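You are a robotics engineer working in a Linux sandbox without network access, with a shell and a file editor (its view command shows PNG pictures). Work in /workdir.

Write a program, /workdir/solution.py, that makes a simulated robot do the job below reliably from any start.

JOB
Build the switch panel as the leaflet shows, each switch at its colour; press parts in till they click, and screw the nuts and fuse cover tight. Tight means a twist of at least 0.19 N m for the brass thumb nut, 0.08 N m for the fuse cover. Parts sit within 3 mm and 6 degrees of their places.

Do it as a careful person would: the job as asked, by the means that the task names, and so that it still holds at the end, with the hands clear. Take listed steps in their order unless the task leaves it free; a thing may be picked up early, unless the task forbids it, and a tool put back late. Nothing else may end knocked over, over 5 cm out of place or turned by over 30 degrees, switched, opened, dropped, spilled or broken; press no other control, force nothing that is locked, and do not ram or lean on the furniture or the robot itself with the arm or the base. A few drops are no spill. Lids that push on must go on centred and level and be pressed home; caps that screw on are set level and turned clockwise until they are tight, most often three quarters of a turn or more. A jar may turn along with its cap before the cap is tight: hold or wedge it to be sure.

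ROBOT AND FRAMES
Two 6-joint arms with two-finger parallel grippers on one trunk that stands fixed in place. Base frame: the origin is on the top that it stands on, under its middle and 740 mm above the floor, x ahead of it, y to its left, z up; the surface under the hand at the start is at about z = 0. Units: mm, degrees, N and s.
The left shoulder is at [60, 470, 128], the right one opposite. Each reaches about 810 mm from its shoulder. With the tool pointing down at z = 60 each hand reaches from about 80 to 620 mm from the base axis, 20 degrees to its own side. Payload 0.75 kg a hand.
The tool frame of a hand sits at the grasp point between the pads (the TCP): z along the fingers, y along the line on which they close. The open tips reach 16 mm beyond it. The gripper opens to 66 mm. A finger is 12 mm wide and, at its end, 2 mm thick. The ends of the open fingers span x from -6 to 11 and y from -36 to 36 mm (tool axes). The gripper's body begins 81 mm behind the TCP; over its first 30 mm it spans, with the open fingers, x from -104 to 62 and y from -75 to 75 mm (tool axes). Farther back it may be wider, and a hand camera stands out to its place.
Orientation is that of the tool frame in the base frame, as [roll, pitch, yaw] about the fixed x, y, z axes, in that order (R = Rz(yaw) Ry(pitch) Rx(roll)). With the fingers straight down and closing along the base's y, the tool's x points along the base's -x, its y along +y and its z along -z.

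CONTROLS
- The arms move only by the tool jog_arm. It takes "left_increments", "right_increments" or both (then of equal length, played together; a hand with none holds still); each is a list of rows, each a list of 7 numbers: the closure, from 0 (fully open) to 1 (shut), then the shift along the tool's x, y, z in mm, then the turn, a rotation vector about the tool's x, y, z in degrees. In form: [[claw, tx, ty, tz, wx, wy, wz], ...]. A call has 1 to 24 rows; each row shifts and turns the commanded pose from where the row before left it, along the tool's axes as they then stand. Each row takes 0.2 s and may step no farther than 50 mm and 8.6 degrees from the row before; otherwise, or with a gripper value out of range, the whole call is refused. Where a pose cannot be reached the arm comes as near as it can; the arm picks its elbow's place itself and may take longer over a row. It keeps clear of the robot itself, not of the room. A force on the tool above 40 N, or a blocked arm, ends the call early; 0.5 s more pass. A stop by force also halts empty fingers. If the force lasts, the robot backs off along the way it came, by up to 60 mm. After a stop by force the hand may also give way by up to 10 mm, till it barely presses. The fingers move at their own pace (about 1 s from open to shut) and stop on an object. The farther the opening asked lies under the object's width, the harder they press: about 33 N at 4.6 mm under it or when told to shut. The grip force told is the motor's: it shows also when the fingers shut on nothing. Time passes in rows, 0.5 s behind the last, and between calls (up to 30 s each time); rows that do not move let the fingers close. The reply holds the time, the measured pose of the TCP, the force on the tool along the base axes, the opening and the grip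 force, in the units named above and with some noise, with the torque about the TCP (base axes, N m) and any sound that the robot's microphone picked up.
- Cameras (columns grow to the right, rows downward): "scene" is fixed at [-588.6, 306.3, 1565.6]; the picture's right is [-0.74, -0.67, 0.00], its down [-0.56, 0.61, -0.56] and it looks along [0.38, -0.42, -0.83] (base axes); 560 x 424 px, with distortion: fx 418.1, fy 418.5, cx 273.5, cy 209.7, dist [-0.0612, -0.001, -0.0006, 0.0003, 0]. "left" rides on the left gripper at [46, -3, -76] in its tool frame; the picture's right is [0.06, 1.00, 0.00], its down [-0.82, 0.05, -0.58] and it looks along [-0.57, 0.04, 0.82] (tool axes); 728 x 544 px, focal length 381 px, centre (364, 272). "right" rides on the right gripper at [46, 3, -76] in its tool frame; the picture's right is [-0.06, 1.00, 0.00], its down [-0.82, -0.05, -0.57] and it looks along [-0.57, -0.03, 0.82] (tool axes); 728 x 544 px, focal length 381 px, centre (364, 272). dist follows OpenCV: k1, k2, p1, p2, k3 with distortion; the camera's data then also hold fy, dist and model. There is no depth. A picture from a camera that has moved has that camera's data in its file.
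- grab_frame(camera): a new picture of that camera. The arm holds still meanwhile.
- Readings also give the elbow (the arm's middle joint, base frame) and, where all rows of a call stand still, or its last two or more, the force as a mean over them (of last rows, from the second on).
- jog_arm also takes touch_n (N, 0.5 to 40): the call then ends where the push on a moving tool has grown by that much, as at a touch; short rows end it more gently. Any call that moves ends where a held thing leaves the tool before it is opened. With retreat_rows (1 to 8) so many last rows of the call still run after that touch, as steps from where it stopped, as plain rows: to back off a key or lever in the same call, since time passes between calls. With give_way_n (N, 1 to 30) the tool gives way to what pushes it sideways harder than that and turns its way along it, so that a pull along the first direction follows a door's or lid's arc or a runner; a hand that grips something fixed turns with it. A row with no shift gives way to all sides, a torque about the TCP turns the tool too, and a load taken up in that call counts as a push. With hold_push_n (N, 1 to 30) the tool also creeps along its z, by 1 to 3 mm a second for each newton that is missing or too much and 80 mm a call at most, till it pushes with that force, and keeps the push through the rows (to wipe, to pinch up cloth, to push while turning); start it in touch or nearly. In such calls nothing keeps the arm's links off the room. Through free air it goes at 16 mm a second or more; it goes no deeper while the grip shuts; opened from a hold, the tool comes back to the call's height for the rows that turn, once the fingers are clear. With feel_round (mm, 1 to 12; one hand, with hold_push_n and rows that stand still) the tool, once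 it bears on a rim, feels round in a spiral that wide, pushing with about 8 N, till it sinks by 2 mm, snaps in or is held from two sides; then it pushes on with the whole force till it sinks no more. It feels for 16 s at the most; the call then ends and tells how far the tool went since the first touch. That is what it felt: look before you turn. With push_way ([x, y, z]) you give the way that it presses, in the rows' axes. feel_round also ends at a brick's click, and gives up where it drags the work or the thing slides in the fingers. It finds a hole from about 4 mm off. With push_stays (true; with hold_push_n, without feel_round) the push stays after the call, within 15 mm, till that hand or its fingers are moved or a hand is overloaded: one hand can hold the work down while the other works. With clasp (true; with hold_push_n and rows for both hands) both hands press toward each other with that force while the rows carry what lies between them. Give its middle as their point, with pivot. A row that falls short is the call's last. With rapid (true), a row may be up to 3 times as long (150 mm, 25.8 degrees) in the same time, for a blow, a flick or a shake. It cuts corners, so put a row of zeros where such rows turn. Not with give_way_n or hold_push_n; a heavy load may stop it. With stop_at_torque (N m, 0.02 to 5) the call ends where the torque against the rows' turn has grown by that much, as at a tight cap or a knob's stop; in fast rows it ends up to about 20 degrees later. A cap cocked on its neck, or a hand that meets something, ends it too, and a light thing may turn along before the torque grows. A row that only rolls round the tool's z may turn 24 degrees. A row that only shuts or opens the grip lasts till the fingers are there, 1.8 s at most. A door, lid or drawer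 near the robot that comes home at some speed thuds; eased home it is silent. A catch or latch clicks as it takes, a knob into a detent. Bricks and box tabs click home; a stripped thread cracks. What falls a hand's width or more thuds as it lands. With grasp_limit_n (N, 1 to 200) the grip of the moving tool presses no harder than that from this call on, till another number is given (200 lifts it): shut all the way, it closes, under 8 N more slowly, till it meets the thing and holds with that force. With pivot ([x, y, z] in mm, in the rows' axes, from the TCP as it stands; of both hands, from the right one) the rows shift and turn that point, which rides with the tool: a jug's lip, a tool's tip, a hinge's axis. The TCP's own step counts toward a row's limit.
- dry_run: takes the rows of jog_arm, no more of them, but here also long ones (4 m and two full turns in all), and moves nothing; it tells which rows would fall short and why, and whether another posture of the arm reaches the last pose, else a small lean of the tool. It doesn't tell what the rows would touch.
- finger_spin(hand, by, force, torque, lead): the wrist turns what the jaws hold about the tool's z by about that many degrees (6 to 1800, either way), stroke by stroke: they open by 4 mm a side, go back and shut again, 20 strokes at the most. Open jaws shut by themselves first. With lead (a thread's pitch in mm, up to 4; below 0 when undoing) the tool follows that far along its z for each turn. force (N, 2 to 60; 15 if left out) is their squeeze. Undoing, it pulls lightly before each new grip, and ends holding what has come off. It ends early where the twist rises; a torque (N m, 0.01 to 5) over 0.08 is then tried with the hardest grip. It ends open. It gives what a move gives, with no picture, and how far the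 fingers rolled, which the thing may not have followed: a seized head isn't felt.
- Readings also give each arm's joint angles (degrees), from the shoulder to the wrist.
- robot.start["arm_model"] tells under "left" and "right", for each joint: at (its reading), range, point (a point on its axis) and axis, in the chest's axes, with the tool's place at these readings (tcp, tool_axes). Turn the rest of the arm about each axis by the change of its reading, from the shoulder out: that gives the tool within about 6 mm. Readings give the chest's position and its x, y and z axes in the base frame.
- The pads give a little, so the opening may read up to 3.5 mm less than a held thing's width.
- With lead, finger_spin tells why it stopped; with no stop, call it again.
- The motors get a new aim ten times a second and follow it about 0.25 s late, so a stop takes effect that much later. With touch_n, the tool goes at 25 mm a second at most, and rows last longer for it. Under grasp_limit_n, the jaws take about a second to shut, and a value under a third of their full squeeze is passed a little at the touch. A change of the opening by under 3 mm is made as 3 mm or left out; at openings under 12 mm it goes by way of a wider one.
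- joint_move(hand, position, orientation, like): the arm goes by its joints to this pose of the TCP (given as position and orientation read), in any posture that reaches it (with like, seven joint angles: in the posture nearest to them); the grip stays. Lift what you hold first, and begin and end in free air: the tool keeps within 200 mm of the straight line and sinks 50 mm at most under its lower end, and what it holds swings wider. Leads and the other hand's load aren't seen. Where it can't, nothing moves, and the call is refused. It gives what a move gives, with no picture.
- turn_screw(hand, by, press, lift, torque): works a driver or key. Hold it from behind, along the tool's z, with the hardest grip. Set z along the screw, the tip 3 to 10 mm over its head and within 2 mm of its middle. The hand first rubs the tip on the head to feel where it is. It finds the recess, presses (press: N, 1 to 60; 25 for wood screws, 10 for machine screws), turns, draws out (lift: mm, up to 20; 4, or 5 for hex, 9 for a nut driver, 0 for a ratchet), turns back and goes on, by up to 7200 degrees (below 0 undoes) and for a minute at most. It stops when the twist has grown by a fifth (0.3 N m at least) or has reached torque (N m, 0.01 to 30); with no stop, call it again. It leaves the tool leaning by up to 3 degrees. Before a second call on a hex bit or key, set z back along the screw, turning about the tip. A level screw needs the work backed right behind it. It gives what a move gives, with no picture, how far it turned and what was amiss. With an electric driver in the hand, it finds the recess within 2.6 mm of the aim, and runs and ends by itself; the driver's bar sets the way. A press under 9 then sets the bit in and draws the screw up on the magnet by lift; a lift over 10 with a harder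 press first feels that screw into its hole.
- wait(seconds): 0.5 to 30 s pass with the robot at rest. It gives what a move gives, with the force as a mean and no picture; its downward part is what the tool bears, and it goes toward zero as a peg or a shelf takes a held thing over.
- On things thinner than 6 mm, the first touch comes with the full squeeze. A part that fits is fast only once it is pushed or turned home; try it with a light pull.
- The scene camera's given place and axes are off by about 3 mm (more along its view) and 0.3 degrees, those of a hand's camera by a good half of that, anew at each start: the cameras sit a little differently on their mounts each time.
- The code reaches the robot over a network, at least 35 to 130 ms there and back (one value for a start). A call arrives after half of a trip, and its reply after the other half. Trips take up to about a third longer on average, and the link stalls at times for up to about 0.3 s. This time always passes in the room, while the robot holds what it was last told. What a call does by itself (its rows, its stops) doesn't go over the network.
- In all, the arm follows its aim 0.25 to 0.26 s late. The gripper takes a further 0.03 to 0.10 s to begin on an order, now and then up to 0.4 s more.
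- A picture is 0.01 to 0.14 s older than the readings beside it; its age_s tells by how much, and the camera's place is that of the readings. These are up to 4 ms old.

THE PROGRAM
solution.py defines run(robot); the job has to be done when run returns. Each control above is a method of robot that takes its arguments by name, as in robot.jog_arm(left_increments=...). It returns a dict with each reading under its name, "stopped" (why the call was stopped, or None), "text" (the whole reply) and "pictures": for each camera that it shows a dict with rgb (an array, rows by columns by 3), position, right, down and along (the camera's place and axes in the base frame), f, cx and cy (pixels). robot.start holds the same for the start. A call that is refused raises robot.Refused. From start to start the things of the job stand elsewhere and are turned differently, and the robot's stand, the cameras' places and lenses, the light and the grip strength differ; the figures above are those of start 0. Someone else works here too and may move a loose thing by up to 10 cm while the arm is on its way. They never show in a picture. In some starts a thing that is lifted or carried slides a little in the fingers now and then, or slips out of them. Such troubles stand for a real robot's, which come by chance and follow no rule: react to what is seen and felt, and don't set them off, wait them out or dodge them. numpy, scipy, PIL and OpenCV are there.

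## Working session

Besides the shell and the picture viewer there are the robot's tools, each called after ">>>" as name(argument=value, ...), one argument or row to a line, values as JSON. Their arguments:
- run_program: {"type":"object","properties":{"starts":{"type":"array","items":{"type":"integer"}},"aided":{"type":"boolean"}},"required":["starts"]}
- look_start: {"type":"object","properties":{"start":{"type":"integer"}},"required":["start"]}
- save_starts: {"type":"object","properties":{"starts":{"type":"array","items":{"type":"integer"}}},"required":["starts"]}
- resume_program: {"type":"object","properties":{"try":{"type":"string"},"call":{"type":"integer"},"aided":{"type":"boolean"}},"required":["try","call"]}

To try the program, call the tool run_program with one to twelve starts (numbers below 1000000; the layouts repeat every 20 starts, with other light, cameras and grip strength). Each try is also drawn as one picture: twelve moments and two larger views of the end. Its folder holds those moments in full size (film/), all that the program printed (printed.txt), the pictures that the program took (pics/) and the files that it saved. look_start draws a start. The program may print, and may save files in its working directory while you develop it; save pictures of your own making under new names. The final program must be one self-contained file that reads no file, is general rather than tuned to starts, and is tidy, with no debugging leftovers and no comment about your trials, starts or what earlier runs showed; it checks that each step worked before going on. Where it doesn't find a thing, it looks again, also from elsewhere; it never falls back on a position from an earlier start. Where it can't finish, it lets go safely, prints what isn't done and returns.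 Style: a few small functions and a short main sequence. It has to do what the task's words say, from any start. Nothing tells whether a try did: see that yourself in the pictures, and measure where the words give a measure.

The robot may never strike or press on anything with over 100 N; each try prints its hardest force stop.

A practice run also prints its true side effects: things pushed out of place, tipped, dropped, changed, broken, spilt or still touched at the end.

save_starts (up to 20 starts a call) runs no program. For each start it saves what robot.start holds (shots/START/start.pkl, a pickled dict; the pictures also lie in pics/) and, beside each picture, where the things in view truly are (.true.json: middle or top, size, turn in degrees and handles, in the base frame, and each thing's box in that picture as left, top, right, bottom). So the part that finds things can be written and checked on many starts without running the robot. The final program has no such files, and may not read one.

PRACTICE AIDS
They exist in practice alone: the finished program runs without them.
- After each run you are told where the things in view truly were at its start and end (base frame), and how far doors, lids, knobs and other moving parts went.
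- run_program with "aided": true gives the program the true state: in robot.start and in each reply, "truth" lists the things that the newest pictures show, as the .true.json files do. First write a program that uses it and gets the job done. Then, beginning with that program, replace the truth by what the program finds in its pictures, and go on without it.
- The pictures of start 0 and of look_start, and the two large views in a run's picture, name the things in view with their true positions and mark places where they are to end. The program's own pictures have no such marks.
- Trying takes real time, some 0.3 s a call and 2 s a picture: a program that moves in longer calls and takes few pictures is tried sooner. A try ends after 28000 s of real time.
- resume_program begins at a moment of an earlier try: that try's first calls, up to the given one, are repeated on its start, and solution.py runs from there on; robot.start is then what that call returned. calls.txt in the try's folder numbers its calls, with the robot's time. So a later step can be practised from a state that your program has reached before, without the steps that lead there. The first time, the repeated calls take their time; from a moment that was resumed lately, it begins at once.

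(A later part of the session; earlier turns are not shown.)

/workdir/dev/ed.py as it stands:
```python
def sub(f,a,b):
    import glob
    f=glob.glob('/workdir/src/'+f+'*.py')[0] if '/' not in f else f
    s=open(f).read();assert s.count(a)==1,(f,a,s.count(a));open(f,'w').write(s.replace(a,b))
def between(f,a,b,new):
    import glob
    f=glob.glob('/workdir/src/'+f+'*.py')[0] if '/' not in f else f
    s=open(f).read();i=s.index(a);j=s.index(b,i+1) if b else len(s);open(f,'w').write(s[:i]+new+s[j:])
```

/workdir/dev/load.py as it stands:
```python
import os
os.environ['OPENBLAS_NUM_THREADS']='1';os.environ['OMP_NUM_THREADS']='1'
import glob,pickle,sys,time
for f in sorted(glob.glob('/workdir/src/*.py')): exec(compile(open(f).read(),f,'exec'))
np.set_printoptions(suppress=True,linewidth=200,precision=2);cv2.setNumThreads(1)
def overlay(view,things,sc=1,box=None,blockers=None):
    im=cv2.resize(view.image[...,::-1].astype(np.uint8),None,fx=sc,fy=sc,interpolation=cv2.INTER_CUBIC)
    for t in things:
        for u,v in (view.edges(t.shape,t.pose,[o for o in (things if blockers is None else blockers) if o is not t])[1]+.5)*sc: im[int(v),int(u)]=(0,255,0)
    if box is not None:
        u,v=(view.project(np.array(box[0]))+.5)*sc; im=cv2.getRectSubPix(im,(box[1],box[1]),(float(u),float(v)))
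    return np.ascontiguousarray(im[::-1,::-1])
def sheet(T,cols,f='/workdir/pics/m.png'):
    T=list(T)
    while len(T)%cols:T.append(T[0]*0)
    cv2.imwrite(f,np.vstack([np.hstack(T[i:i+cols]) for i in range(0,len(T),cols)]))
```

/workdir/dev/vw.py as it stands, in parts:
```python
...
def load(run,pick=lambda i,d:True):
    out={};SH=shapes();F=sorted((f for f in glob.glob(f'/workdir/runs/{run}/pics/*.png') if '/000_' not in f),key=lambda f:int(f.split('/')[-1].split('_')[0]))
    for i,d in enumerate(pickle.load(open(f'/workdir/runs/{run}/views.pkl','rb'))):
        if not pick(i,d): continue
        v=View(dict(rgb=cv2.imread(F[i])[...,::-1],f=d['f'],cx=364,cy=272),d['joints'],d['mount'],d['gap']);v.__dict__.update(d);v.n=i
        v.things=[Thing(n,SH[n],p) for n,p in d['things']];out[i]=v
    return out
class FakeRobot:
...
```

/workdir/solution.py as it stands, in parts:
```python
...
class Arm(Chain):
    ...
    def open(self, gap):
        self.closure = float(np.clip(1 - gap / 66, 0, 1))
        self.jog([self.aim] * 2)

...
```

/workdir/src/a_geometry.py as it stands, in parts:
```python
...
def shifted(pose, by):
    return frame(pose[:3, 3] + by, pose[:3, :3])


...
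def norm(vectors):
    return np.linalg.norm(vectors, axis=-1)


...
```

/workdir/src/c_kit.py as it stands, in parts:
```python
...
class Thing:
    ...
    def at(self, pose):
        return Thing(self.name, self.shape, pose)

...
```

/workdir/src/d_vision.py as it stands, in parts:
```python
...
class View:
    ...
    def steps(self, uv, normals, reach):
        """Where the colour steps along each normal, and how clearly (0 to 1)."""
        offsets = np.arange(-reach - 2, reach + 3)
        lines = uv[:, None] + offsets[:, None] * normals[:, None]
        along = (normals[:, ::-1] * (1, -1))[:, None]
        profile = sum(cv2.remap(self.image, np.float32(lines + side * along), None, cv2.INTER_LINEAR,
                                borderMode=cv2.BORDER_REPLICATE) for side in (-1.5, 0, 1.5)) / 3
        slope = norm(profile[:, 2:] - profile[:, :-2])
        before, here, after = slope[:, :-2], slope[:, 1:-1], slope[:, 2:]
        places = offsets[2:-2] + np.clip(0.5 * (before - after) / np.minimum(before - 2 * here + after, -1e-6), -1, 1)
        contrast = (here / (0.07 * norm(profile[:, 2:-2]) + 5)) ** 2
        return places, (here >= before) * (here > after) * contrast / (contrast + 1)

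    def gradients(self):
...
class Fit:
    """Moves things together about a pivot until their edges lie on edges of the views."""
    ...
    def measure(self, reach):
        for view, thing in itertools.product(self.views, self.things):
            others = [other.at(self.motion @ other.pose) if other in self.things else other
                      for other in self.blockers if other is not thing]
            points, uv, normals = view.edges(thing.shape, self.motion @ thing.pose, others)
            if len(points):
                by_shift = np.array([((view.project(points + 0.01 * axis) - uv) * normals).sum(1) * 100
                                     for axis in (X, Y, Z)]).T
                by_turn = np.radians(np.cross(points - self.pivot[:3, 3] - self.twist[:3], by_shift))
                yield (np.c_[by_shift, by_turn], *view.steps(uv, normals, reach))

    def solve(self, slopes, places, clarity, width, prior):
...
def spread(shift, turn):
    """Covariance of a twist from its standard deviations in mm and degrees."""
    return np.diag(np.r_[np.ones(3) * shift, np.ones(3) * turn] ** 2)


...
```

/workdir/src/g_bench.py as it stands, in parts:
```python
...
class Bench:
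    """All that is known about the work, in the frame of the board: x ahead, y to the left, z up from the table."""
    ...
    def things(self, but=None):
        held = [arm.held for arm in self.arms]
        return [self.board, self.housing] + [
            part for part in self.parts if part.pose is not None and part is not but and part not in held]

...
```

>>> run_program(
  starts=[0,21],
  aided=true,
)

```text
start 0: the program ran to its end; ended at 4746 s after 1915 calls; force stops 0; side effects: none; picture: runs/014_start0/film.png
truly, at the start (base frame, mm): led driver middle [214.0, 345.0, 22.0], turned 113.0 degrees; plywood fascia middle [420.0, 10.0, 37.0], turned -90.0 degrees; terminal block middle [510.0, -266.0, 21.0], turned 86.0 degrees; brass thumb nut middle [478.0, -138.0, 22.0], turned -167.0 degrees; brass thumb nut middle [256.0, -319.0, 22.0], turned 83.0 degrees; red snap-in switch middle [310.0, 225.0, 31.0], turned -90.0 degrees; green snap-in switch middle [310.0, 325.0, 31.0], turned -90.0 degrees; blue snap-in switch middle [310.0, 275.0, 31.0], turned -90.0 degrees; dimmer knob middle [225.0, -117.0, 23.0], turned -147.0 degrees; fuse cover middle [348.0, -337.0, 25.0], turned 17.0 degrees; panel housing middle [305.0, 10.0, 42.0], turned -90.0 degrees; switch panel board middle [370.0, 10.0, 19.0], turned -90.0 degrees; switch panel leaflet middle [652.0, 15.0, 133.0], turned -89.0 degrees
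truly, at the end (base frame, mm): plywood fascia middle [304.0, 10.0, 53.0], turned -90.0 degrees; fuse middle [260.0, -258.0, 35.0], turned -90.0 degrees; terminal block middle [304.0, -54.0, 27.0], turned -90.0 degrees; brass thumb nut middle [304.0, 141.0, 65.0], turned 178.0 degrees; brass thumb nut middle [304.0, -121.0, 65.0], turned 83.0 degrees; red snap-in switch middle [304.0, 106.0, 51.0], turned -120.0 degrees; green snap-in switch middle [304.0, 74.0, 51.0], turned -139.0 degrees; blue snap-in switch middle [304.0, 42.0, 51.0], turned -136.0 degrees; dimmer knob middle [305.0, 7.0, 68.0], turned -102.0 degrees; fuse cover middle [348.0, -337.0, 25.0], turned 17.0 degrees
terminal block: it does not go in
outlet: the outlet is not to be seen
outlet: the outlet is not to be seen
outlet: the outlet is not to be seen
outlet: the outlet is not to be seen
outlet: there is no way to take it
outlet: there is no way to take it
outlet: there is no way to take it
outlet: there is no way to take it
outlet: there is no way to take it
outlet: there is no way to take it
outlet: there is no way to take it
outlet: there is no way to take it
outlet: there is no way to take it
outlet: there is no way to take it
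Stopped: the outlet could not be fitted. Not done: outlet, fuse, fuse cover

start 21: the program ran to its end; ended at 2075 s after 1120 calls; force stops 0; side effects: none; picture: runs/014_start21/film.png
truly, at the start (base frame, mm): led driver middle [103.0, 137.0, 19.0], turned 131.0 degrees; dimmer unit middle [91.0, 271.0, 34.0], turned -55.0 degrees; plywood fascia middle [320.0, 10.0, 37.0], turned -90.0 degrees; terminal block middle [365.0, -183.0, 21.0], turned -105.0 degrees; brass thumb nut middle [403.0, -232.0, 22.0], turned -101.0 degrees; brass thumb nut middle [140.0, -141.0, 22.0], turned -9.0 degrees; green snap-in switch middle [210.0, 325.0, 31.0], turned -90.0 degrees; blue snap-in switch middle [210.0, 275.0, 31.0], turned -90.0 degrees; round outlet middle [160.0, -205.0, 33.0], turned -90.0 degrees; dimmer knob middle [72.0, -190.0, 8.0], turned -115.0 degrees; fuse cover middle [257.0, -216.0, 25.0], turned -178.0 degrees; switch panel board middle [270.0, 10.0, 19.0], turned -90.0 degrees; panel housing middle [205.0, 10.0, 42.0], turned -90.0 degrees; switch panel leaflet middle [568.0, 75.0, 133.0], turned -90.0 degrees
truly, at the end (base frame, mm): plywood fascia middle [204.0, 9.0, 53.0], turned -90.0 degrees; fuse middle [204.0, -76.0, 58.0], turned -75.0 degrees; brass thumb nut middle [204.0, -122.0, 65.0], turned -151.0 degrees; brass thumb nut middle [206.0, 140.0, 65.0], turned -72.0 degrees; red snap-in switch middle [205.0, 105.0, 51.0], turned -123.0 degrees; green snap-in switch middle [205.0, 73.0, 51.0], turned -134.0 degrees; blue snap-in switch middle [205.0, 41.0, 51.0], turned -132.0 degrees; round outlet middle [204.0, -33.0, 53.0], turned -74.0 degrees; dimmer knob middle [204.0, 6.0, 68.0], turned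 -1.0 degrees; fuse cover middle [204.0, -77.0, 69.0], turned -148.0 degrees
left nut: it has moved
The panel is built.
```

```bash
cd /workdir; ./lg 014_start21 | grep -v "^ look" | cut -c1-150 | head -150
```

```text
['stopped', 'text', 'taken', 'truth', 'pictures']
 found terminal block [95.4 -193.1 15.3] tilt 0 yaw 165 | dimmer [-166.9 260.6 11.4] tilt 28 yaw 42 | LED driver [-164.1 127.1 13.] tilt 26 yaw 47 | f
== terminal block call 48 cpu 49
 seen True [95.3 -193. 15.5] tilt 0 yaw 165 proud inf TRUE [95. -193.] z15.0 t0
 move right pitch 0 final [-65. -64. 21.] tilt 0 yaw 180
 picked gap 24.80 hold [-0. -0. -1. 0.5 -0.5 -0.]
 load 1.45 [-0.7 0.1 -0.1 0. 1.7 -0.] gap 24.80
 load 0.54 [0.3 0.2 -0.3 -0. 0.3 -0.] gap 24.80
 lined [-0.4 0.4 35.7 0.2 -0.1 0.] host [-65. -0. 15.]
 lowered [0. 0.3 2.9 0. -0.1 0.1] [-1.2 -1.2 6.1]
== terminal block call 98 cpu 51
 seen True [-64.8 -64.1 22.5] tilt 0 yaw 180 proud 1.50 TRUE [-65. -65.] z22.0 t0
 lowered [-0.7 0.8 0. 0.2 0.1 0.] [0.2 -1.3 5.2]
 press [-65.6 -60.5 48.8] [-0.1 1.1 11.5]
 press [-65.7 -60.6 48.8] [-0.5 0.6 12.2]
 press [-65.6 -60.6 48.7] [0. 2. 15.1]
 TEXT 260.20 ['heard: snap']
 press [-65.7 -60.4 47.7] [0.3 4.5 16.1]
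== terminal block call 119 cpu 52
 seen True [-64.9 -64. 21.4] tilt 0 yaw 180 proud 0.43 TRUE [-65. -65.] z21.0 t0
== dimmer call 124 cpu 52
 seen True [-166.9 260.5 11.4] tilt 28 yaw 42 proud inf TRUE [-179. 261.] z-1.0 t28
 move left pitch 0 final [-65. -4. 21.] tilt 0 yaw -180
 picked gap 32.80 hold [0.9 0.1 -1.5 -0.5 0.1 -0.]
 load 1.37 [0.2 0.5 0.6 0.8 1.3 0.1] gap 32.80
 load 0.33 [-0.3 -0.2 -0. 0.1 -0.2 -0.] gap 32.80
 lined [-1.4 1.2 34.9 0.2 -0.4 -0.] host [-65. -0.4 15.]
 lowered [-0.2 -0.4 2.7 -0.1 0.2 -0.1] [-0.8 1.8 7.6]
== dimmer call 180 cpu 55
 seen True [-65.1 -4.3 20.8] tilt 0 yaw -180 proud -0.19 TRUE [-65. -4.] z21.0 t0
== LED driver call 185 cpu 56
 seen True [-164.6 127.2 13.3] tilt 26 yaw 46 proud inf TRUE [-167. 127.] z-1.0 t26
 move left pitch -10 final [-65. 69.6 21.] tilt 0 yaw -180
 picked gap 49.00 hold [0.3 0. 0.2 -0.1 0.4 -0.2]
 load 1.25 [0.1 0.3 0.6 0.2 1.5 0.5] gap 49.00
 load 0.24 [0. -0. -0.2 0.1 0.1 0.] gap 49.00
 lined [-0.2 0.2 35.5 -0.1 -0.1 0.1] host [-65. -0.4 15.]
 lowered [0.6 -0.6 2.3 -0. -0. 0.2] [-1.9 4. 8.7]
== LED driver call 232 cpu 58
 seen True [-64.9 69.8 21.1] tilt 0 yaw -180 proud 0.10 TRUE [-64. 70.] z21.0 t0
== fascia call 237 cpu 59
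 seen True [49.7 -0. 37.9] tilt 0 yaw -0 proud inf TRUE [50. 0.] z23.0 t0
 move left pitch 0 final [-65. -0.4 53.] tilt 0 yaw 0
 picked gap 57.20 hold [0.2 -0. 0.5 0.4 -0.3 -0.]
 load 0.39 [-0.1 0.2 0.1 0. -0.3 0.] gap 57.20
 load 0.24 [0. -0.2 0.1 -0.1 0. 0.1] gap 57.20
 lined [-0.3 0.2 22.3 0. -0. -0.] host [-65. -0.4 15.]
 lowered [-0.7 -0.6 2.6 -0.3 -0. 0.] [-0.2 2.2 9.9]
== fascia call 274 cpu 61
 seen True [-65.3 -0.9 53.5] tilt 0 yaw 0 proud 0.52 TRUE [-65. -1.] z39.0 t0
== left nut call 279 cpu 62
 seen True [-130.1 -150.6 15.4] tilt 0 yaw -0 proud inf TRUE [133. -242.] z15.0 t0 TRUE [-130. -151.] z15.0 t0
 move right pitch 0 STAGE [80. -20. 15.] tilt 0 yaw 30
 RECOVER call 290 <run_path>.Trouble: it has moved ['install', 'advance', 'pick']
== left nut call 294 cpu 66
 found left nut [-115.4 -177.9 14.8] tilt 0 yaw 0 | right nut [133.2 -242.3 15.2] tilt 0 yaw -0 | red switch [-60. 215. 19.] tilt 0 yaw 0 | green swit
 seen False [-115.4 -177.9 14.8] tilt 0 yaw 0 proud inf TRUE [133. -242.] z15.0 t0 TRUE [-116. -178.] z15.0 t0
 seen True [-115.5 -177.9 14.8] tilt 0 yaw 0 proud inf TRUE [133. -242.] z15.0 t0 TRUE [-116. -178.] z15.0 t0
 move right pitch 0 STAGE [80. -40. 15.] tilt 0 yaw -45
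 picked gap 22.30 hold [-0.3 -0. -2.1 0.3 -0.4 -0.2]
 load 0.63 [-0.1 -0. -0.1 -0. 1.2 0.] gap 22.30
 lowered [2. 1.8 -0.1 1.1 -0.4 -0.2] [1.1 0.5 10.]
== left nut call 330 cpu 71
 seen True [82.3 -37.8 14.9] tilt 0 yaw 0 proud inf TRUE [133. -242.] z15.0 t0 TRUE [82. -37.] z15.0 t0
 move left pitch 0 final [-65. 130.6 59.] tilt 0 yaw 0
 picked gap 22.70 hold [0.7 0. -0.1 -0. 0.5 0.]
 load 1.44 [-0.2 -0.7 -0.4 0. 1.5 -0.] gap 22.70
 load 0.77 [0.5 0.1 -0.2 0.1 0.9 -0.] gap 22.70
 lined [0.3 -0. 12.2 -0.5 -0. 0.2] host [-64.6 -0.3 15.]
 FORCE ['insert', 'lower'] call 369 [-63.7 128.7 81.6] [-2.1 5.9 15.1]
 lowered [-0.7 0.4 4.1 0.4 0.1 -0.] [-2.1 5.9 15.1]
== left nut call 373 cpu 72
 seen True [-65.3 130.6 63.5] tilt 0 yaw 0 proud 4.49 TRUE [133. -242.] z15.0 t0 TRUE [-66. 131.] z64.0 t0
 tw 150 0.06 22.70 [0.1 -0.2 0.]
 tw 151 0.04 22.30 [1.3 -3.5 0.1]
 tw 151 0.07 22.30 [-0.6 -1.9 -0.1]
 tw 152 0.05 22.70 [-0.8 -0.5 0.]
 tw 152 0.04 22.30 [1.3 0.4 0.8]
 tw 152 0.05 22.30 [1.6 -1.2 -0.4]
 TEXT 870.00 ['stopped in row 24 (left hand): the torque grew by the amount asked; the commanded pose is now the measured one']
 tw 141 -0.17 22.70 [-0.7 -0.1 0.7]
 tw -37 0.18 22.70 [0.6 -1. 1.2]
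 tw -35 0.21 22.70 [-1.4 -0.9 0.8]
 tw -31 0.11 22.70 [-0.6 -2. 1.4]
 tw -28 0.09 22.30 [0.2 -2.3 0.9]
 tw -25 0.14 22.30 [-0.1 -1.2 1.]
 tw -23 0.19 22.30 [-0.2 -0.1 1.4]
 tw -20 0.24 22.30 [-0.5 -0.4 1.5]
 tw -17 0.28 22.30 [-1.5 -0.6 2.]
 tw -13 0.29 22.30 [-0.6 0.3 1.6]
 tw -10 0.31 22.30 [-0.2 0.5 2.1]
 tw -7 0.36 22.30 [-1.1 0.7 0.5]
 tw -5 0.37 22.30 [-0.3 -0.2 1.3]
== left nut call 448 cpu 73
 seen True [-64.2 130.8 58.7] tilt 0 yaw 0 proud -0.28 TRUE [133. -242.] z15.0 t0 TRUE [-64. 131.] z59.0 t0
== right nut call 453 cpu 74
 seen True [133.3 -242. 15.] tilt 0 yaw -0 proud inf TRUE [133. -242.] z15.0 t0 TRUE [-64. 131.] z59.0 t0
 move right pitch 0 final [-64. -131.3 59.] tilt 0 yaw -30
 picked gap 22.30 hold [-0.4 -0. -1.7 0.1 0. -0.2]
 load 1.38 [-0.2 0.3 -0.2 -0. 2.4 -0.] gap 22.30
 load 0.48 [0.3 0.2 -0.1 0. 0.7 -0.] gap 22.30
 lined [-0.4 0. 12.3 0.1 0.2 -0.3] host [-64.9 0.9 15.]
 lowered [0.9 0.6 7.5 0.2 -0.1 -0.1] [-0.7 -3.2 7.2]
 FEEL True [0.4 -0.7 4.3 -0.3 -0. -0.] [-0.4 2.3 1.3]
 lowered [0.5 -0.7 4.2 -0. -0.2 -0.1] [-0.4 -2.5 9.9]
== right nut call 488 cpu 77
 seen True [-65.7 -130.7 63.6] tilt 0 yaw -31 proud 4.62 TRUE [-66. -131.] z64.0 t0 TRUE [-64. 131.] z59.0 t0
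 tw 151 0.07 22.70 [-0.3 -0.4 -0.1]
 tw 150 0.04 22.30 [-1.5 -1.9 0.6]
 tw 151 0.03 22.30 [2.2 1.4 0.]
 tw 152 0.05 22.70 [1.4 0.6 -0.1]
 tw 152 0.07 22.30 [0.5 1.4 0.3]
 tw 152 0.08 22.70 [2.4 -0.5 -0.2]
 TEXT 1103.80 ['stopped in row 24 (right hand): the torque grew by the amount asked; the commanded pose is now the measured on']
 tw 135 -0.09 22.30 [-0.8 0.1 0.7]
 tw -38 0.28 22.70 [1.3 0.6 -0.1]
 tw -35 0.29 22.70 [1.4 0.3 -0.2]
 tw -32 0.21 22.70 [0.1 1.9 -0.8]
 tw -29 0.20 22.70 [1.1 1.4 0.6]
 tw -26 0.14 22.70 [0.5 0.7 0.4]
 tw -23 0.10 22.30 [0.2 0.8 0.4]
 tw -20 0.14 22.30 [0.4 -0.4 0.]
 tw -17 0.20 22.30 [0.1 -0.3 0.3]
 tw -14 0.27 22.30 [0.9 -1. 0.5]
 tw -11 0.32 22.30 [-0.1 -0.4 -0.2]
 tw -8 0.36 22.30 [-0.3 -0.5 0.3]
 tw -5 0.40 22.30 [0.4 -1.4 1.2]
== right nut call 570 cpu 78
 seen True [-65.7 -130.5 59.5] tilt 0 yaw -31 proud 0.48 TRUE [-66. -131.] z59.0 t0 TRUE [-64. 131.] z59.0 t0
== red switch call 575 cpu 78
 seen True [-59.8 215.2 19.] tilt 0 yaw -0 proud inf TRUE [-60. 215.] z19.0 t0
 move left pitch 0 final [-64.3 96.4 39.5] tilt 0 yaw -31
 picked gap 21.20 hold [0.1 0. -2. -0.1 -0.2 -0.6]
 load 1.25 [-0.9 0.2 -0.4 -0.1 -2.4 -0.] gap 21.20
 load 0.11 [0. 0.1 -0. -0. 0. -0.] gap 21.20
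 lined [-0.3 -0.2 15.7 -0.2 0.2 0.] host [-65.1 0.7 53.5]
 lowered [-0.1 -0.3 5.7 -0.3 -0.1 -0.1] [0. 0.8 5.8]
== red switch call 613 cpu 80
 seen True [-64.8 96.4 40.5] tilt 0 yaw -30 proud 1.01 TRUE [-65. 96.] z40.0 t0
 lowered [0.4 -0.2 -0.5 -0.1 -0.1 -0.] [-0.5 1.3 6.9]
 press [-64.5 93.2 80.9] [1. -0.5 11.1]
 press [-64.7 93.4 80.9] [0.5 0.1 12.3]
 press [-65. 94.1 80.8] [1.2 -0.6 15.2]
 TEXT 1231.80 ['heard: snap']
 press [-64.6 94. 79.7] [0.7 -2.3 17.]
== red switch call 636 cpu 81
 seen True [-65. 96.6 39.4] tilt 0 yaw -30 proud -0.12 TRUE [-65. 97.] z39.0 t0
== green switch call 641 cpu 82
 seen True [-59.9 315.3 18.8] tilt 0 yaw 0 proud inf TRUE [-60. 315.] z19.0 t0
 move left pitch 0 final [-64.8 64.6 39.5] tilt 0 yaw -45
```

View /workdir/runs/014_start21/film.png

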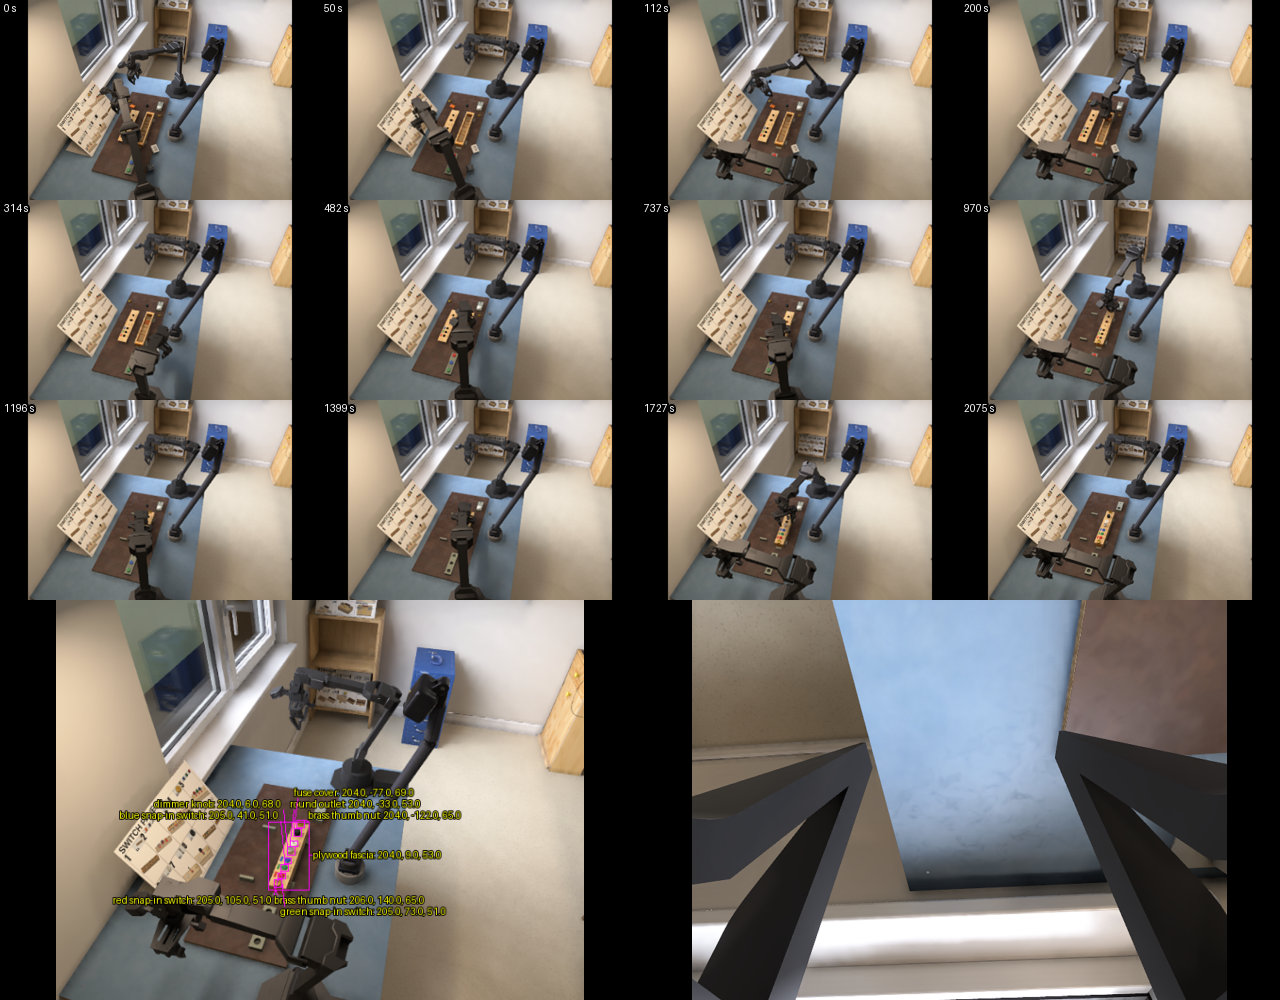

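```bash
cd /workdir && ls -l --time-style=full-iso runs/014_start21 runs/014_start0 | cut -c30-; ./lg 014_start21 | grep -v "^ look\|^ press" | cut -c1-130 | sed -n '/== knob/,$p' | head -90
```

```text
812 1970-01-01 00:00:00.000000000 +0000 calls.txt
096 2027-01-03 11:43:00.480335797 +0000 film
531 1970-01-01 00:00:00.000000000 +0000 film.png
221 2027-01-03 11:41:35.492332212 +0000 log.txt
864 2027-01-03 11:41:27.293459155 +0000 pics
608 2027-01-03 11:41:31.164332030 +0000 printed.txt
760 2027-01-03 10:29:34.320588558 +0000 solution.py
168 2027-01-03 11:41:35.492332212 +0000 views.pkl



440 1970-01-01 00:00:00.000000000 +0000 calls.txt
096 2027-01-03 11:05:29.540240856 +0000 film
374 1970-01-01 00:00:00.000000000 +0000 film.png
267 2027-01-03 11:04:46.764239052 +0000 log.txt
288 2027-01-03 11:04:39.142796543 +0000 pics
 43 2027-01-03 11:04:39.308238737 +0000 printed.txt
760 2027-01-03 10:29:34.199972412 +0000 solution.py
725 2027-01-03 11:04:46.764239052 +0000 views.pkl
== knob call 776 cpu 89
 seen True [-198.1 -200.3 16.1] tilt 180 yaw 0 proud inf TRUE [-198. -200.] z0.0 t180
 move right pitch -140 STAGE [80. -180. 26.8] tilt 90 yaw -165
 picked gap 22.70 hold [1.1 0. -1.1 -0.1 0.1 0.2]
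 load 1.20 [-0.8 0. 0.8 -0. -0.3 -0.] gap 22.70
 lowered [-0.4 0.1 0.5 -0.1 0. -0.2] [-0.3 -0.2 5.2]
== knob call 815 cpu 99
 seen True [82. -179.4 27.3] tilt 90 yaw 15 proud inf TRUE [84. -187.] z12.0 t90
 move right pitch 40 STAGE [80. -220. 15.] tilt 0 yaw -15
 picked gap 22.30 hold [-0.9 0. -1.3 0.5 -0.2 -0.7]
 load 0.66 [0.1 -0.1 0.6 -0. 0.1 -0.] gap 22.30
 lowered [0.2 1.4 0.5 0.2 -0.2 0.2] [1.1 1.8 4.4]
== knob call 846 cpu 103
 seen True [80.1 -218.6 15.4] tilt 0 yaw -15 proud inf TRUE [80. -218.] z15.0 t0
 move right pitch 0 final [-65. -3.1 59.8] tilt 0 yaw 15
 picked gap 22.30 hold [0. 0. -0.8 -0.1 -0.1 0.7]
 load 1.45 [-0.8 -0.1 0.8 -0.1 0.7 0.] gap 22.30
 load 0.26 [-0. 0.1 0.2 -0.1 -0. -0.] gap 22.30
 lined [0.3 -0. 14.8 -0.1 -0. 0.1] host [-65.2 -3.1 20.8]
 lowered [0.1 1.1 -0.1 0.5 -0.1 -0.1] [-0.6 -1.7 11.6]
== knob call 882 cpu 104
 seen True [-65.3 -3.2 61.2] tilt 0 yaw 15 proud 1.36 TRUE [-66. -3.] z61.0 t0
 lowered [0.4 0.6 -0.4 0.4 -0.3 -0.1] [0.7 0.7 6.9]
 TEXT 1713.90 ['heard: snap']
== knob call 909 cpu 105
 seen True [-66. -3.3 59.9] tilt 0 yaw 15 proud 0.07 TRUE [-66. -3.] z60.0 t0
== outlet call 914 cpu 106
 seen True [-109.7 -214.9 21.] tilt 0 yaw -0 proud inf TRUE [-110. -215.] z21.0 t0
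 move right pitch 0 final [-65.6 -41.4 41.5] tilt 0 yaw 15
 picked gap 26.30 hold [0.9 0. 0.3 -0. 0.2 -0.1]
 load 0.87 [-0.8 0.3 0.1 -0. -0.9 0.] gap 26.30
 load 0.38 [0.3 -0. 0.2 -0. 0.1 -0.] gap 26.30
 lined [0.1 0.2 21.7 0.1 -0.2 -0.1] host [-65.8 0.7 53.5]
 lowered [0.5 0.4 2. 0.3 0. -0.1] [-0.7 -2. 12.7]
== outlet call 951 cpu 108
 seen True [-65.6 -41.7 42.7] tilt 0 yaw 15 proud 1.13 TRUE [-66. -42.] z42.0 t0
 lowered [0.3 0.7 -0.8 0.5 -0.3 0.] [0. -1.5 10.9]
 TEXT 1820.20 ['heard: snap']
== outlet call 974 cpu 109
 seen True [-65.8 -41.5 41.5] tilt 0 yaw 15 proud -0.03 TRUE [-66. -42.] z41.0 t0
== fuse call 979 cpu 110
 seen True [-110. -268.2 19.5] tilt 0 yaw -0 proud inf TRUE [-110. -268.] z19.0 t0
 move right pitch 0 final [-65.8 -85.3 42.6] tilt 0 yaw 15
 picked gap 5.00 hold [-0.5 0. 0.8 -0.2 -0.1 -0.1]
 load 0.48 [0.2 -0.4 0.1 0.2 -0.2 0.] gap 5.00
 load 0.47 [0.4 0.3 0. -0.1 0. -0.] gap 5.00
 lined [-0.1 0.4 29.1 -0.4 -0.1 -0.1] host [-65.7 -0.8 53.5]
 lowered [0.2 1.8 24.8 0.5 -0.4 -0.1] [-0.7 -1.8 7.2]
 FEEL True [0. -0.1 21.3 -0.3 -0.1 -0.] [-0.7 0.9 1.]
 lowered [-0.1 0.4 2.2 0.2 0.1 0.1] [-0.3 -1.6 5.1]
== fuse call 1032 cpu 113
 seen True [-66.1 -86. 41.5] tilt 0 yaw 15 proud -1.04 TRUE [-66. -85.] z42.0 t0
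== fuse cover call 1037 cpu 113
 seen True [-13.1 -226.1 15.2] tilt 0 yaw 0 proud inf TRUE [-13. -226.] z15.0 t0
 move right pitch 0 final [-66. -86.8 59.6] tilt 0 yaw 30
 picked gap 20.90 hold [0.4 -0. 1.4 0.1 -0.1 -0.2]
 load 1.21 [0.1 0.1 1.1 -0.1 0.3 0.] gap 20.90
 load 0.39 [-0. 0.4 -0.1 -0.1 0.1 0.] gap 20.90
 lined [0.2 -0.1 20. 0.2 0.4 -0.3] host [-65.8 -0.5 53.5]
 lowered [-0.1 0.1 1.6 0.2 0.1 0.1] [-1.6 0.3 6.1]
== fuse cover call 1071 cpu 116
 seen True [-65.8 -86.5 62.7] tilt 0 yaw 30 proud 3.16 TRUE [-66. -86.] z62.0 t0
 tw 151 0.06 20.50 [1. 1.8 0.5]
 tw 151 0.09 21.20 [1. -1.3 0.5]
 TEXT 2034.70 ['stopped in row 8 (right hand): the torque grew by the amount asked; the commanded pose is now the measured one']
 tw -72 -0.15 20.90 [-0.8 0. 0.4]
 tw -38 0.11 21.20 [0.5 1.5 0.5]
 tw -35 0.19 21.20 [-0.1 0.3 0.]
 tw -32 0.35 21.20 [-0.2 0.4 0.1]
== fuse cover call 1112 cpu 117
 seen True [-66.2 -86.8 60.4] tilt 0 yaw 30 proud 0.87 TRUE [-66. -87.] z59.0 t0
END calls 1120 cpu 118
```

```bash
cd /workdir && ./lg 014_start0 | cut -c1-150 | sed -n '/== terminal/,/== dimmer/p' | head -60;  ./lg 014_start0 | cut -c1-200 | sed -n '/== outlet/,$p' | head -24; ./lg 014_start0 | grep "seen\|found" | tail -14 | cut -c1-200 | uniq | head -6
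```

```text
== terminal block call 46 cpu 52
 look 18 r q 0.86 n 147 0.06
 look 19 r q 0.90 n 182 0.34
 seen True [140.3 -276.2 15.5] tilt 0 yaw -4 proud inf TRUE [140. -276.] z15.0 t0
 move right pitch 0 final [-65. -64. 21.] tilt 0 yaw 180
 look 20 r q 0.84 n 494 0.50
 picked gap 25.00 hold [1.5 -0. -1.8 0.4 0.3 0.4]
 look 21 r q 0.80 n 906 0.18
 load 1.63 [-0.8 0. -0.5 0.1 1.6 -0.2] gap 25.00
 look 22 r q 0.79 n 861 0.33
 load 0.48 [-0. 0.2 -0.3 -0.1 0.3 -0.1] gap 25.00
 lined [0.2 -0.3 35.3 0.1 0.3 -0.] host [-65. 0. 15.]
 lowered [0.6 0.5 4.1 0.5 -0.4 -0.2] [-1.5 0.3 7.3]
 FEEL False [-0.4 -0.9 4. -0.1 -0.9 -0.2] [-1.4 1.1 8.4]
 look 23 r q 0.76 n 893 0.85
 load 0.89 [-0.5 0.1 0.3 0. 0.6 0.2] gap 25.00
 look 24 r q 0.75 n 853 0.31
 load 0.78 [0.7 0.1 0.2 -0.1 0.2 -0.1] gap 25.00
 lined [-0. -0.2 34.8 -0. -0.3 0.] host [-65. -0.2 15.]
 lowered [0.1 0.6 3.6 0.4 -0.1 -0.1] [-1.1 0.1 4.4]
 FEEL False [-0.1 -0.6 3.5 -0.3 -0.7 -0.2] [-1.8 0.1 10.9]
 look 25 r q 0.78 n 893 0.35
 load 0.62 [-0.3 -0.2 -0.2 0. 0.5 0.2] gap 25.00
 look 26 r q 0.77 n 844 0.33
 load 0.19 [0.1 -0. -0. -0. 0.2 -0.] gap 25.00
 lined [-0. -0.2 36.1 -0.1 0.1 0.3] host [-65.1 -0.3 15.]
 lowered [-0. 0.9 3.6 0.4 -0.1 0.] [-2.3 -1.8 10.5]
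 FEEL False [0.9 0.1 3.9 -0.3 -0.9 -0.3] [-2.7 -2.3 12.5]
 RECOVER call 145 <run_path>.Trouble: it does not go in ['install', 'advance', 'insert']
 look 27 r q 0.85 n 320 0.16
 load 0.78 [0.5 0.1 -0.1 -0. 1.1 -0.3] gap 25.00
 lowered [-0.1 0.2 1.4 0.2 -0.4 0.] [-1.2 -0.1 8.5]
== terminal block call 159 cpu 56
 look 28 r q 0.85 n 146 0.50
 look 29 r q 0.92 n 187 0.16
 seen True [140. -276.4 15.4] tilt 0 yaw -4 proud inf TRUE [139. -276.] z15.0 t0
 move right pitch 0 final [-65.1 -64.3 21.] tilt 0 yaw 180
 look 30 r q 0.86 n 493 0.22
 picked gap 25.00 hold [0.5 -0. -0.5 0. -0.1 0.1]
 look 31 r q 0.78 n 921 0.54
 load 1.34 [-0.1 0.3 -0.7 -0.1 1.6 0.2] gap 25.00
 look 32 r q 0.77 n 898 0.45
 load 0.32 [0.1 0.1 -0.2 -0.1 0.3 -0.1] gap 25.00
 lined [-0.3 -0.6 34.5 -0.1 0.3 0.] host [-65.1 -0.4 15.]
 lowered [-0.1 0.5 2.6 0.1 -0.2 0.1] [0.9 -0.8 4.8]
== terminal block call 213 cpu 58
 look 33 r q 0.87 n 1732 0.45
 look 34 r q 0.83 n 1351 0.25
 seen True [-65. -64.2 22.7] tilt 0 yaw 180 proud 1.71 TRUE [-65. -64.] z22.0 t0
 lowered [-1.2 0.7 -0.1 0. 0. 0.1] [-0.9 -1.3 6.4]
 press [-63.2 -63.5 49.] [1.2 1.1 12.8]
 press [-63.2 -63.7 49.] [-0.5 0.3 12.9]
 press [-63.2 -63.8 48.9] [0. 1.3 17.8]
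 press [-63.3 -63.8 48.9] [0.1 3.3 18.9]
 press [-63.3 -64.2 49.] [-0.1 -0.1 20.3]
 TEXT 467.40 ['heard: snap']
 press [-63.4 -64.1 47.7] [1.6 2.6 25.]
== terminal block call 241 cpu 58
 look 35 r q 0.87 n 1712 0.45
 look 36 r q 0.83 n 1338 0.15
== outlet call 977 cpu 103
 look 116 r q 0.71 n 1017 0.41
 look 117 r q 0.81 n 540 0.38
 found outlet None | fuse [-110. -268. 19.] tilt 0 yaw 0 | fuse cover [-21.9 -347.4 15.4] tilt 0 yaw -0
 seen False None proud 0 TRUE [-110. -215.] z21.0 t0
 look 118 l q 0.84 n 1066 0.49
 look 119 l q 0.83 n 986 0.26
 look 120 l q 0.71 n 640 0.54
 look 121 l q 0.72 n 711 0.41
 look 122 l q 0.76 n 632 0.15
 look 123 l q 0.85 n 983 0.18
 look 124 l q 0.82 n 895 0.05
 look 125 l q 0.76 n 1037 0.19
 look 126 r q 0.79 n 1064 0.23
 look 127 r q 0.80 n 982 0.33
 look 128 r q 0.68 n 556 0.92
 look 129 r q 0.57 n 635 0.46
 look 130 r q 0.65 n 493 0.24
 look 131 r q 0.75 n 844 0.06
 look 132 r q 0.78 n 895 0.30
 look 133 r q 0.74 n 1037 0.19
 found outlet None | fuse [-110. -268. 19.] tilt 0 yaw 0 | fuse cover [-21.9 -347.4 15.4] tilt 0 yaw -0
 look 134 l q 0.72 n 812 0.66
 look 135 l q 0.70 n 1181 0.42
 found outlet None | fuse [-110. -268. 19.] tilt 0 yaw 0 | fuse cover [-21.9 -347.4 15.4] tilt 0 yaw -0
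 RECOVER call 1688 <run_path>.Trouble: the outlet is not to be seen ['install', 'advance', 'locate']
 found outlet None | fuse [-110. -268. 19.] tilt 0 yaw 0 | fuse cover [-21.9 -347.4 15.4] tilt 0 yaw -0
 found outlet [-111.3 -260.6 10.5] tilt 103 yaw -90 | fuse [-110. -268. 19.] tilt 0 yaw 0 | fuse cover [-21.9 -347.4 15.4] tilt 0 yaw -0
 seen True [-111. -262.3 10.8] tilt 105 yaw -90 proud inf TRUE [-110. -215.] z21.0 t0
 seen True [-111.4 -262.2 10.1] tilt 103 yaw -90 proud inf TRUE [-110. -215.] z21.0 t0
```

```bash
cd /workdir && for r in runs/011* runs/012* runs/013* runs/014*; do echo $r $(stat -c %y $r/solution.py | cut -c12-19) $(stat -c %y $r/log.txt | cut -c12-19) $(tail -1 $r/calls.txt) $(grep -c grab $r/calls.txt); done; python - <<'EOF'
import glob,os,numpy as np
F=sorted(glob.glob('/workdir/runs/014_start21/pics/*.png'),key=lambda f:int(f.split('/')[-1].split('_')[0]))[3:]
T={int(l.split()[0]):float(l.split()[1]) for l in open('/workdir/runs/014_start21/calls.txt') if l[0].isdigit()}
n=np.array([int(f.split('/')[-1].split('_')[0]) for f in F]);m=np.array([os.path.getmtime(f) for f in F]);t=np.array([T[min(k,max(T))] for k in n])
A=np.c_[np.ones(len(n)-1),np.diff(n)-1,np.diff(t)];print(np.linalg.lstsq(A,np.diff(m),rcond=None)[0],len(n))
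EOF
python dev/vw.py 014_start0 4 3 n116@-110,-215,35,330 116@-110,-215,35,330 n117@-110,-215,35,330 117@-110,-215,35,330; nproc; df -h /workdir | tail -1
```

```text
runs/011_start15 09:03:21 09:32:38 695 1339.8 s jog_arm 95
runs/011_start16 09:03:21 09:35:29 798 1522.9 s jog_arm 98
runs/012_start15 09:37:27 09:52:51 422 609.5 s jog_arm 44
runs/013_start21 09:54:14 09:56:20 88 231.7 s grab_frame 34
runs/013_start22 09:54:32 09:56:41 92 238.1 s grab_frame 36
runs/013_start23 09:54:23 09:56:35 91 244.7 s grab_frame 35
runs/013_start24 09:54:14 09:56:28 93 252.6 s grab_frame 35
runs/013_start28 09:54:31 09:56:29 83 216.8 s grab_frame 31
runs/013_start30 09:54:23 09:56:38 95 251.4 s grab_frame 37
runs/013_start32 09:54:14 09:56:25 95 252.7 s grab_frame 37
runs/013_start34 09:54:23 09:56:30 85 238.8 s grab_frame 34
runs/013_start37 09:54:14 09:56:37 98 264.4 s grab_frame 37
runs/013_start6 09:54:23 09:56:37 95 254.4 s grab_frame 37
runs/014_start0 10:29:34 11:41:35 1915 4745.6 s jog_arm 449
runs/014_start21 10:29:34 11:04:46 1120 2074.5 s jog_arm 148
[0. 0. 0.] 148
2
/dev/vda        252G  3.2G   78G   4% /
```

View /workdir/pics/m.png

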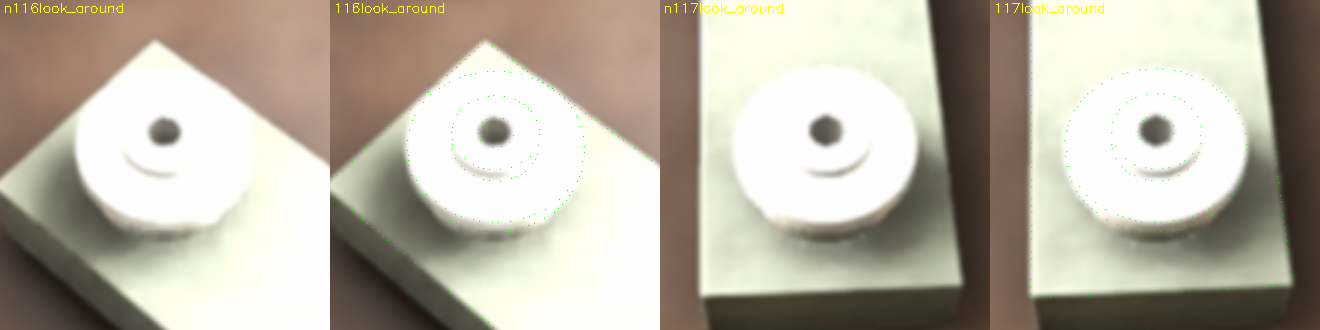

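```bash
cd /workdir
./lg 012_start15 | sed -n '/== fuse cover/,$p' | grep -E "^ tw|turned|gripped|TEXT" | cut -c1-110 | awk '/^ tw/{printf "%s:%s ",$3,$4;next}{print}'; echo; python - <<'EOF'
exec(open('/workdir/dev/ed.py').read())
sub('d','''        contrast = (here / (0.07 * norm(profile[:, 2:-2]) + 5)) ** 2
        return places, (here >= before) * (here > after) * contrast / (contrast + 1)
''','''        glare = np.clip((profile[:, 2:-2].max(2) - 225) / 25, 0, 1)
        contrast = (here / (0.07 * norm(profile[:, 2:-2]) * (1 - 0.8 * glare) + 5)) ** 2
        burnt = profile[:, reach:-reach].min((1, 2)) > 243
        return places, (here >= before) * (here > after) * contrast / (contrast + 1), burnt
''')
sub('d','"""Where the colour steps along each normal, and how clearly (0 to 1)."""','"""Where the colour steps along each normal, how clearly (0 to 1), and whether glare hides all there."""')
sub('d','''                yield (np.c_[by_shift, by_turn], *view.steps(uv, normals, reach))
''','''                places, clarity, burnt = view.steps(uv, normals, reach)
                if not burnt.all():
                    yield np.c_[by_shift, by_turn][~burnt], places[~burnt], clarity[~burnt]
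''')
EOF
cat >> dev/tr.py <<'EOF'
def bench_at(run,v):
    B=Bench(FakeRobot(int(run.split('start')[1].split('_')[0])));P={t.name:t.pose for t in v.things}
    for A,e in zip(B.arms,v.errors): A.errors=e
    for p in B.parts: p.pose=P.get(p.name);p.fitted=p.name in v.fitted
    B.housing.pose=P['housing'];B.current=next((p for p in B.parts if p.name==v.current),None);return B
def groups(run,tag='look_around'):
    D=pickle.load(open(f'/workdir/runs/{run}/views.pkl','rb'));G=[]
    key=lambda i:(D[i]['tag'],D[i]['current'],str(dict(D[i]['things']).get(D[i]['current'])))
    return [list(g) for k,g in itertools.groupby(range(len(D)),key) if k[0]==tag]
EOF
cat > dev/t_q.py <<'EOF'
exec(open('/workdir/dev/tr.py').read())
for run in sys.argv[1:]:
    R={}
    for g in groups(run)[:45]:
        W=list(load(run,lambda i,d:i in g).values());B=bench_at(run,W[0]);p=B.current
        f=max((Fit(W,[p.at(shifted(p.pose,-Z*d))],p.centre,spread((3,3,1),(.5,.5,8)),B.things(p),(3,2,1.2,1)) for d in(0,2,4)),key=lambda f:f.quality)
        R.setdefault(p.name,[]).append('%.2f/%d'%(f.quality,f.count))
    print(run,'; '.join(n+' '+' '.join(r[:4]) for n,r in R.items()))
EOF
python dev/t_q.py 014_start0 014_start21
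```

```text
 gripped 505.7 [-1.41 -1.47 -1.23 -0.35 -0.09 0.59] [1.0, 0.6, 1.9] [-0.06, 0.01, -0.06] 21.2
 turned 511.5 [-1.41 -1.47 -1.13 -0.41 0.05 41.19] [0.2, -0.1, 0.3] [0.0, 0.03, 0.04] 21.2
 gripped 519.0 [0.22 0.4 0.11 0.06 -0.69 0.51] [0.2, 2.1, 4.1] [-0.08, -0.02, 0.04] 21.8
 turned 523.2 [-0.18 0.6 0.01 -0.13 -0.69 41.23] [0.7, 0.3, 0.5] [-0.02, -0.02, 0.02] 21.8
 gripped 531.2 [-0.55 -0.5 1.43 -0.26 -0.64 -0.29] [0.0, 1.2, 0.3] [0.11, -0.01, 0.01] 21.6
 TEXT 533.4 ['stopped in row 5 (right hand): the torque grew by the amount asked; the commanded pose is now th
 turned 533.4 [-1.17 0.31 1.54 0.45 -0.67 -80.35] [0.7, -0.3, 0.4] [-0.02, -0.03, -0.07] 21.6
 gripped 542.5 [-0.32 -0.39 0.09 -0.05 -0.19 0.11] [-0.2, -0.8, 2.5] [-0.04, 0.05, 0.02] 21.2
0.0:0.06 0.3:0.16 1.0:0.2 1.7:0.15 1.9:0.17 2.6:0.16 3.3:0.15 3.5:0.18 4.2:0.15 4.6:0.17 5.0:0.16 5.6:0.14 6.7:0.1 7.5:0.12 8.8:0.09 9.5:0.16 10.6:0.19 11.4:0.19 12.6:0.18 13.3:0.17 14.4:0.2 15.5:0.18 16.4:0.19 17.5:0.17 18.6:0.17 20.2:0.29 22.2:0.32 23.9:0.31 26.4:0.36 28.1:0.33 30.2:0.35 32.1:0.35 34.5:0.35 36.8:0.17 38.6:0.18 40.5:0.21 42.2:0.21 44.2:0.25 46.1:0.36 48.3:0.32 50.4:0.32 52.9:0.13 54.8:0.27 57.3:0.02 58.9:0.11 
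014_start0 terminal block 0.73/317 0.75/313 0.76/279 0.75/287; dimmer 0.61/390 0.71/234; LED driver 0.92/952 0.93/832; fascia 0.89/1323 0.82/1484; left nut 0.81/183 0.77/178 0.72/182 0.70/173; right nut 0.76/178 0.76/177 0.76/175; red switch 0.72/213 0.79/217 0.81/211; green switch 0.67/219 0.81/218 0.82/215; blue switch 0.68/213 0.82/227 0.81/219; knob 0.76/161 0.50/159 0.49/161; outlet 0.59/221 0.52/55 0.66/19 0.72/15
014_start21 terminal block 0.85/397 0.76/289 0.77/260; dimmer 0.59/565 0.75/278; LED driver 0.82/1374 0.93/850; fascia 0.84/1608 0.87/1435; left nut 0.82/181 0.07/181 0.77/177 0.77/178; right nut 0.75/179 0.70/174 0.73/176; red switch 0.66/218 0.76/215 0.76/219; green switch 0.64/216 0.77/211 0.79/216; blue switch 0.64/216 0.77/216 0.73/208; knob 0.67/275 0.68/249 0.76/170 0.52/166; outlet 0.72/266 0.72/270 0.75/234; fuse 0.71/62 0.67/45; fuse cover 0.73/154 0.75/163 0.73/158
```

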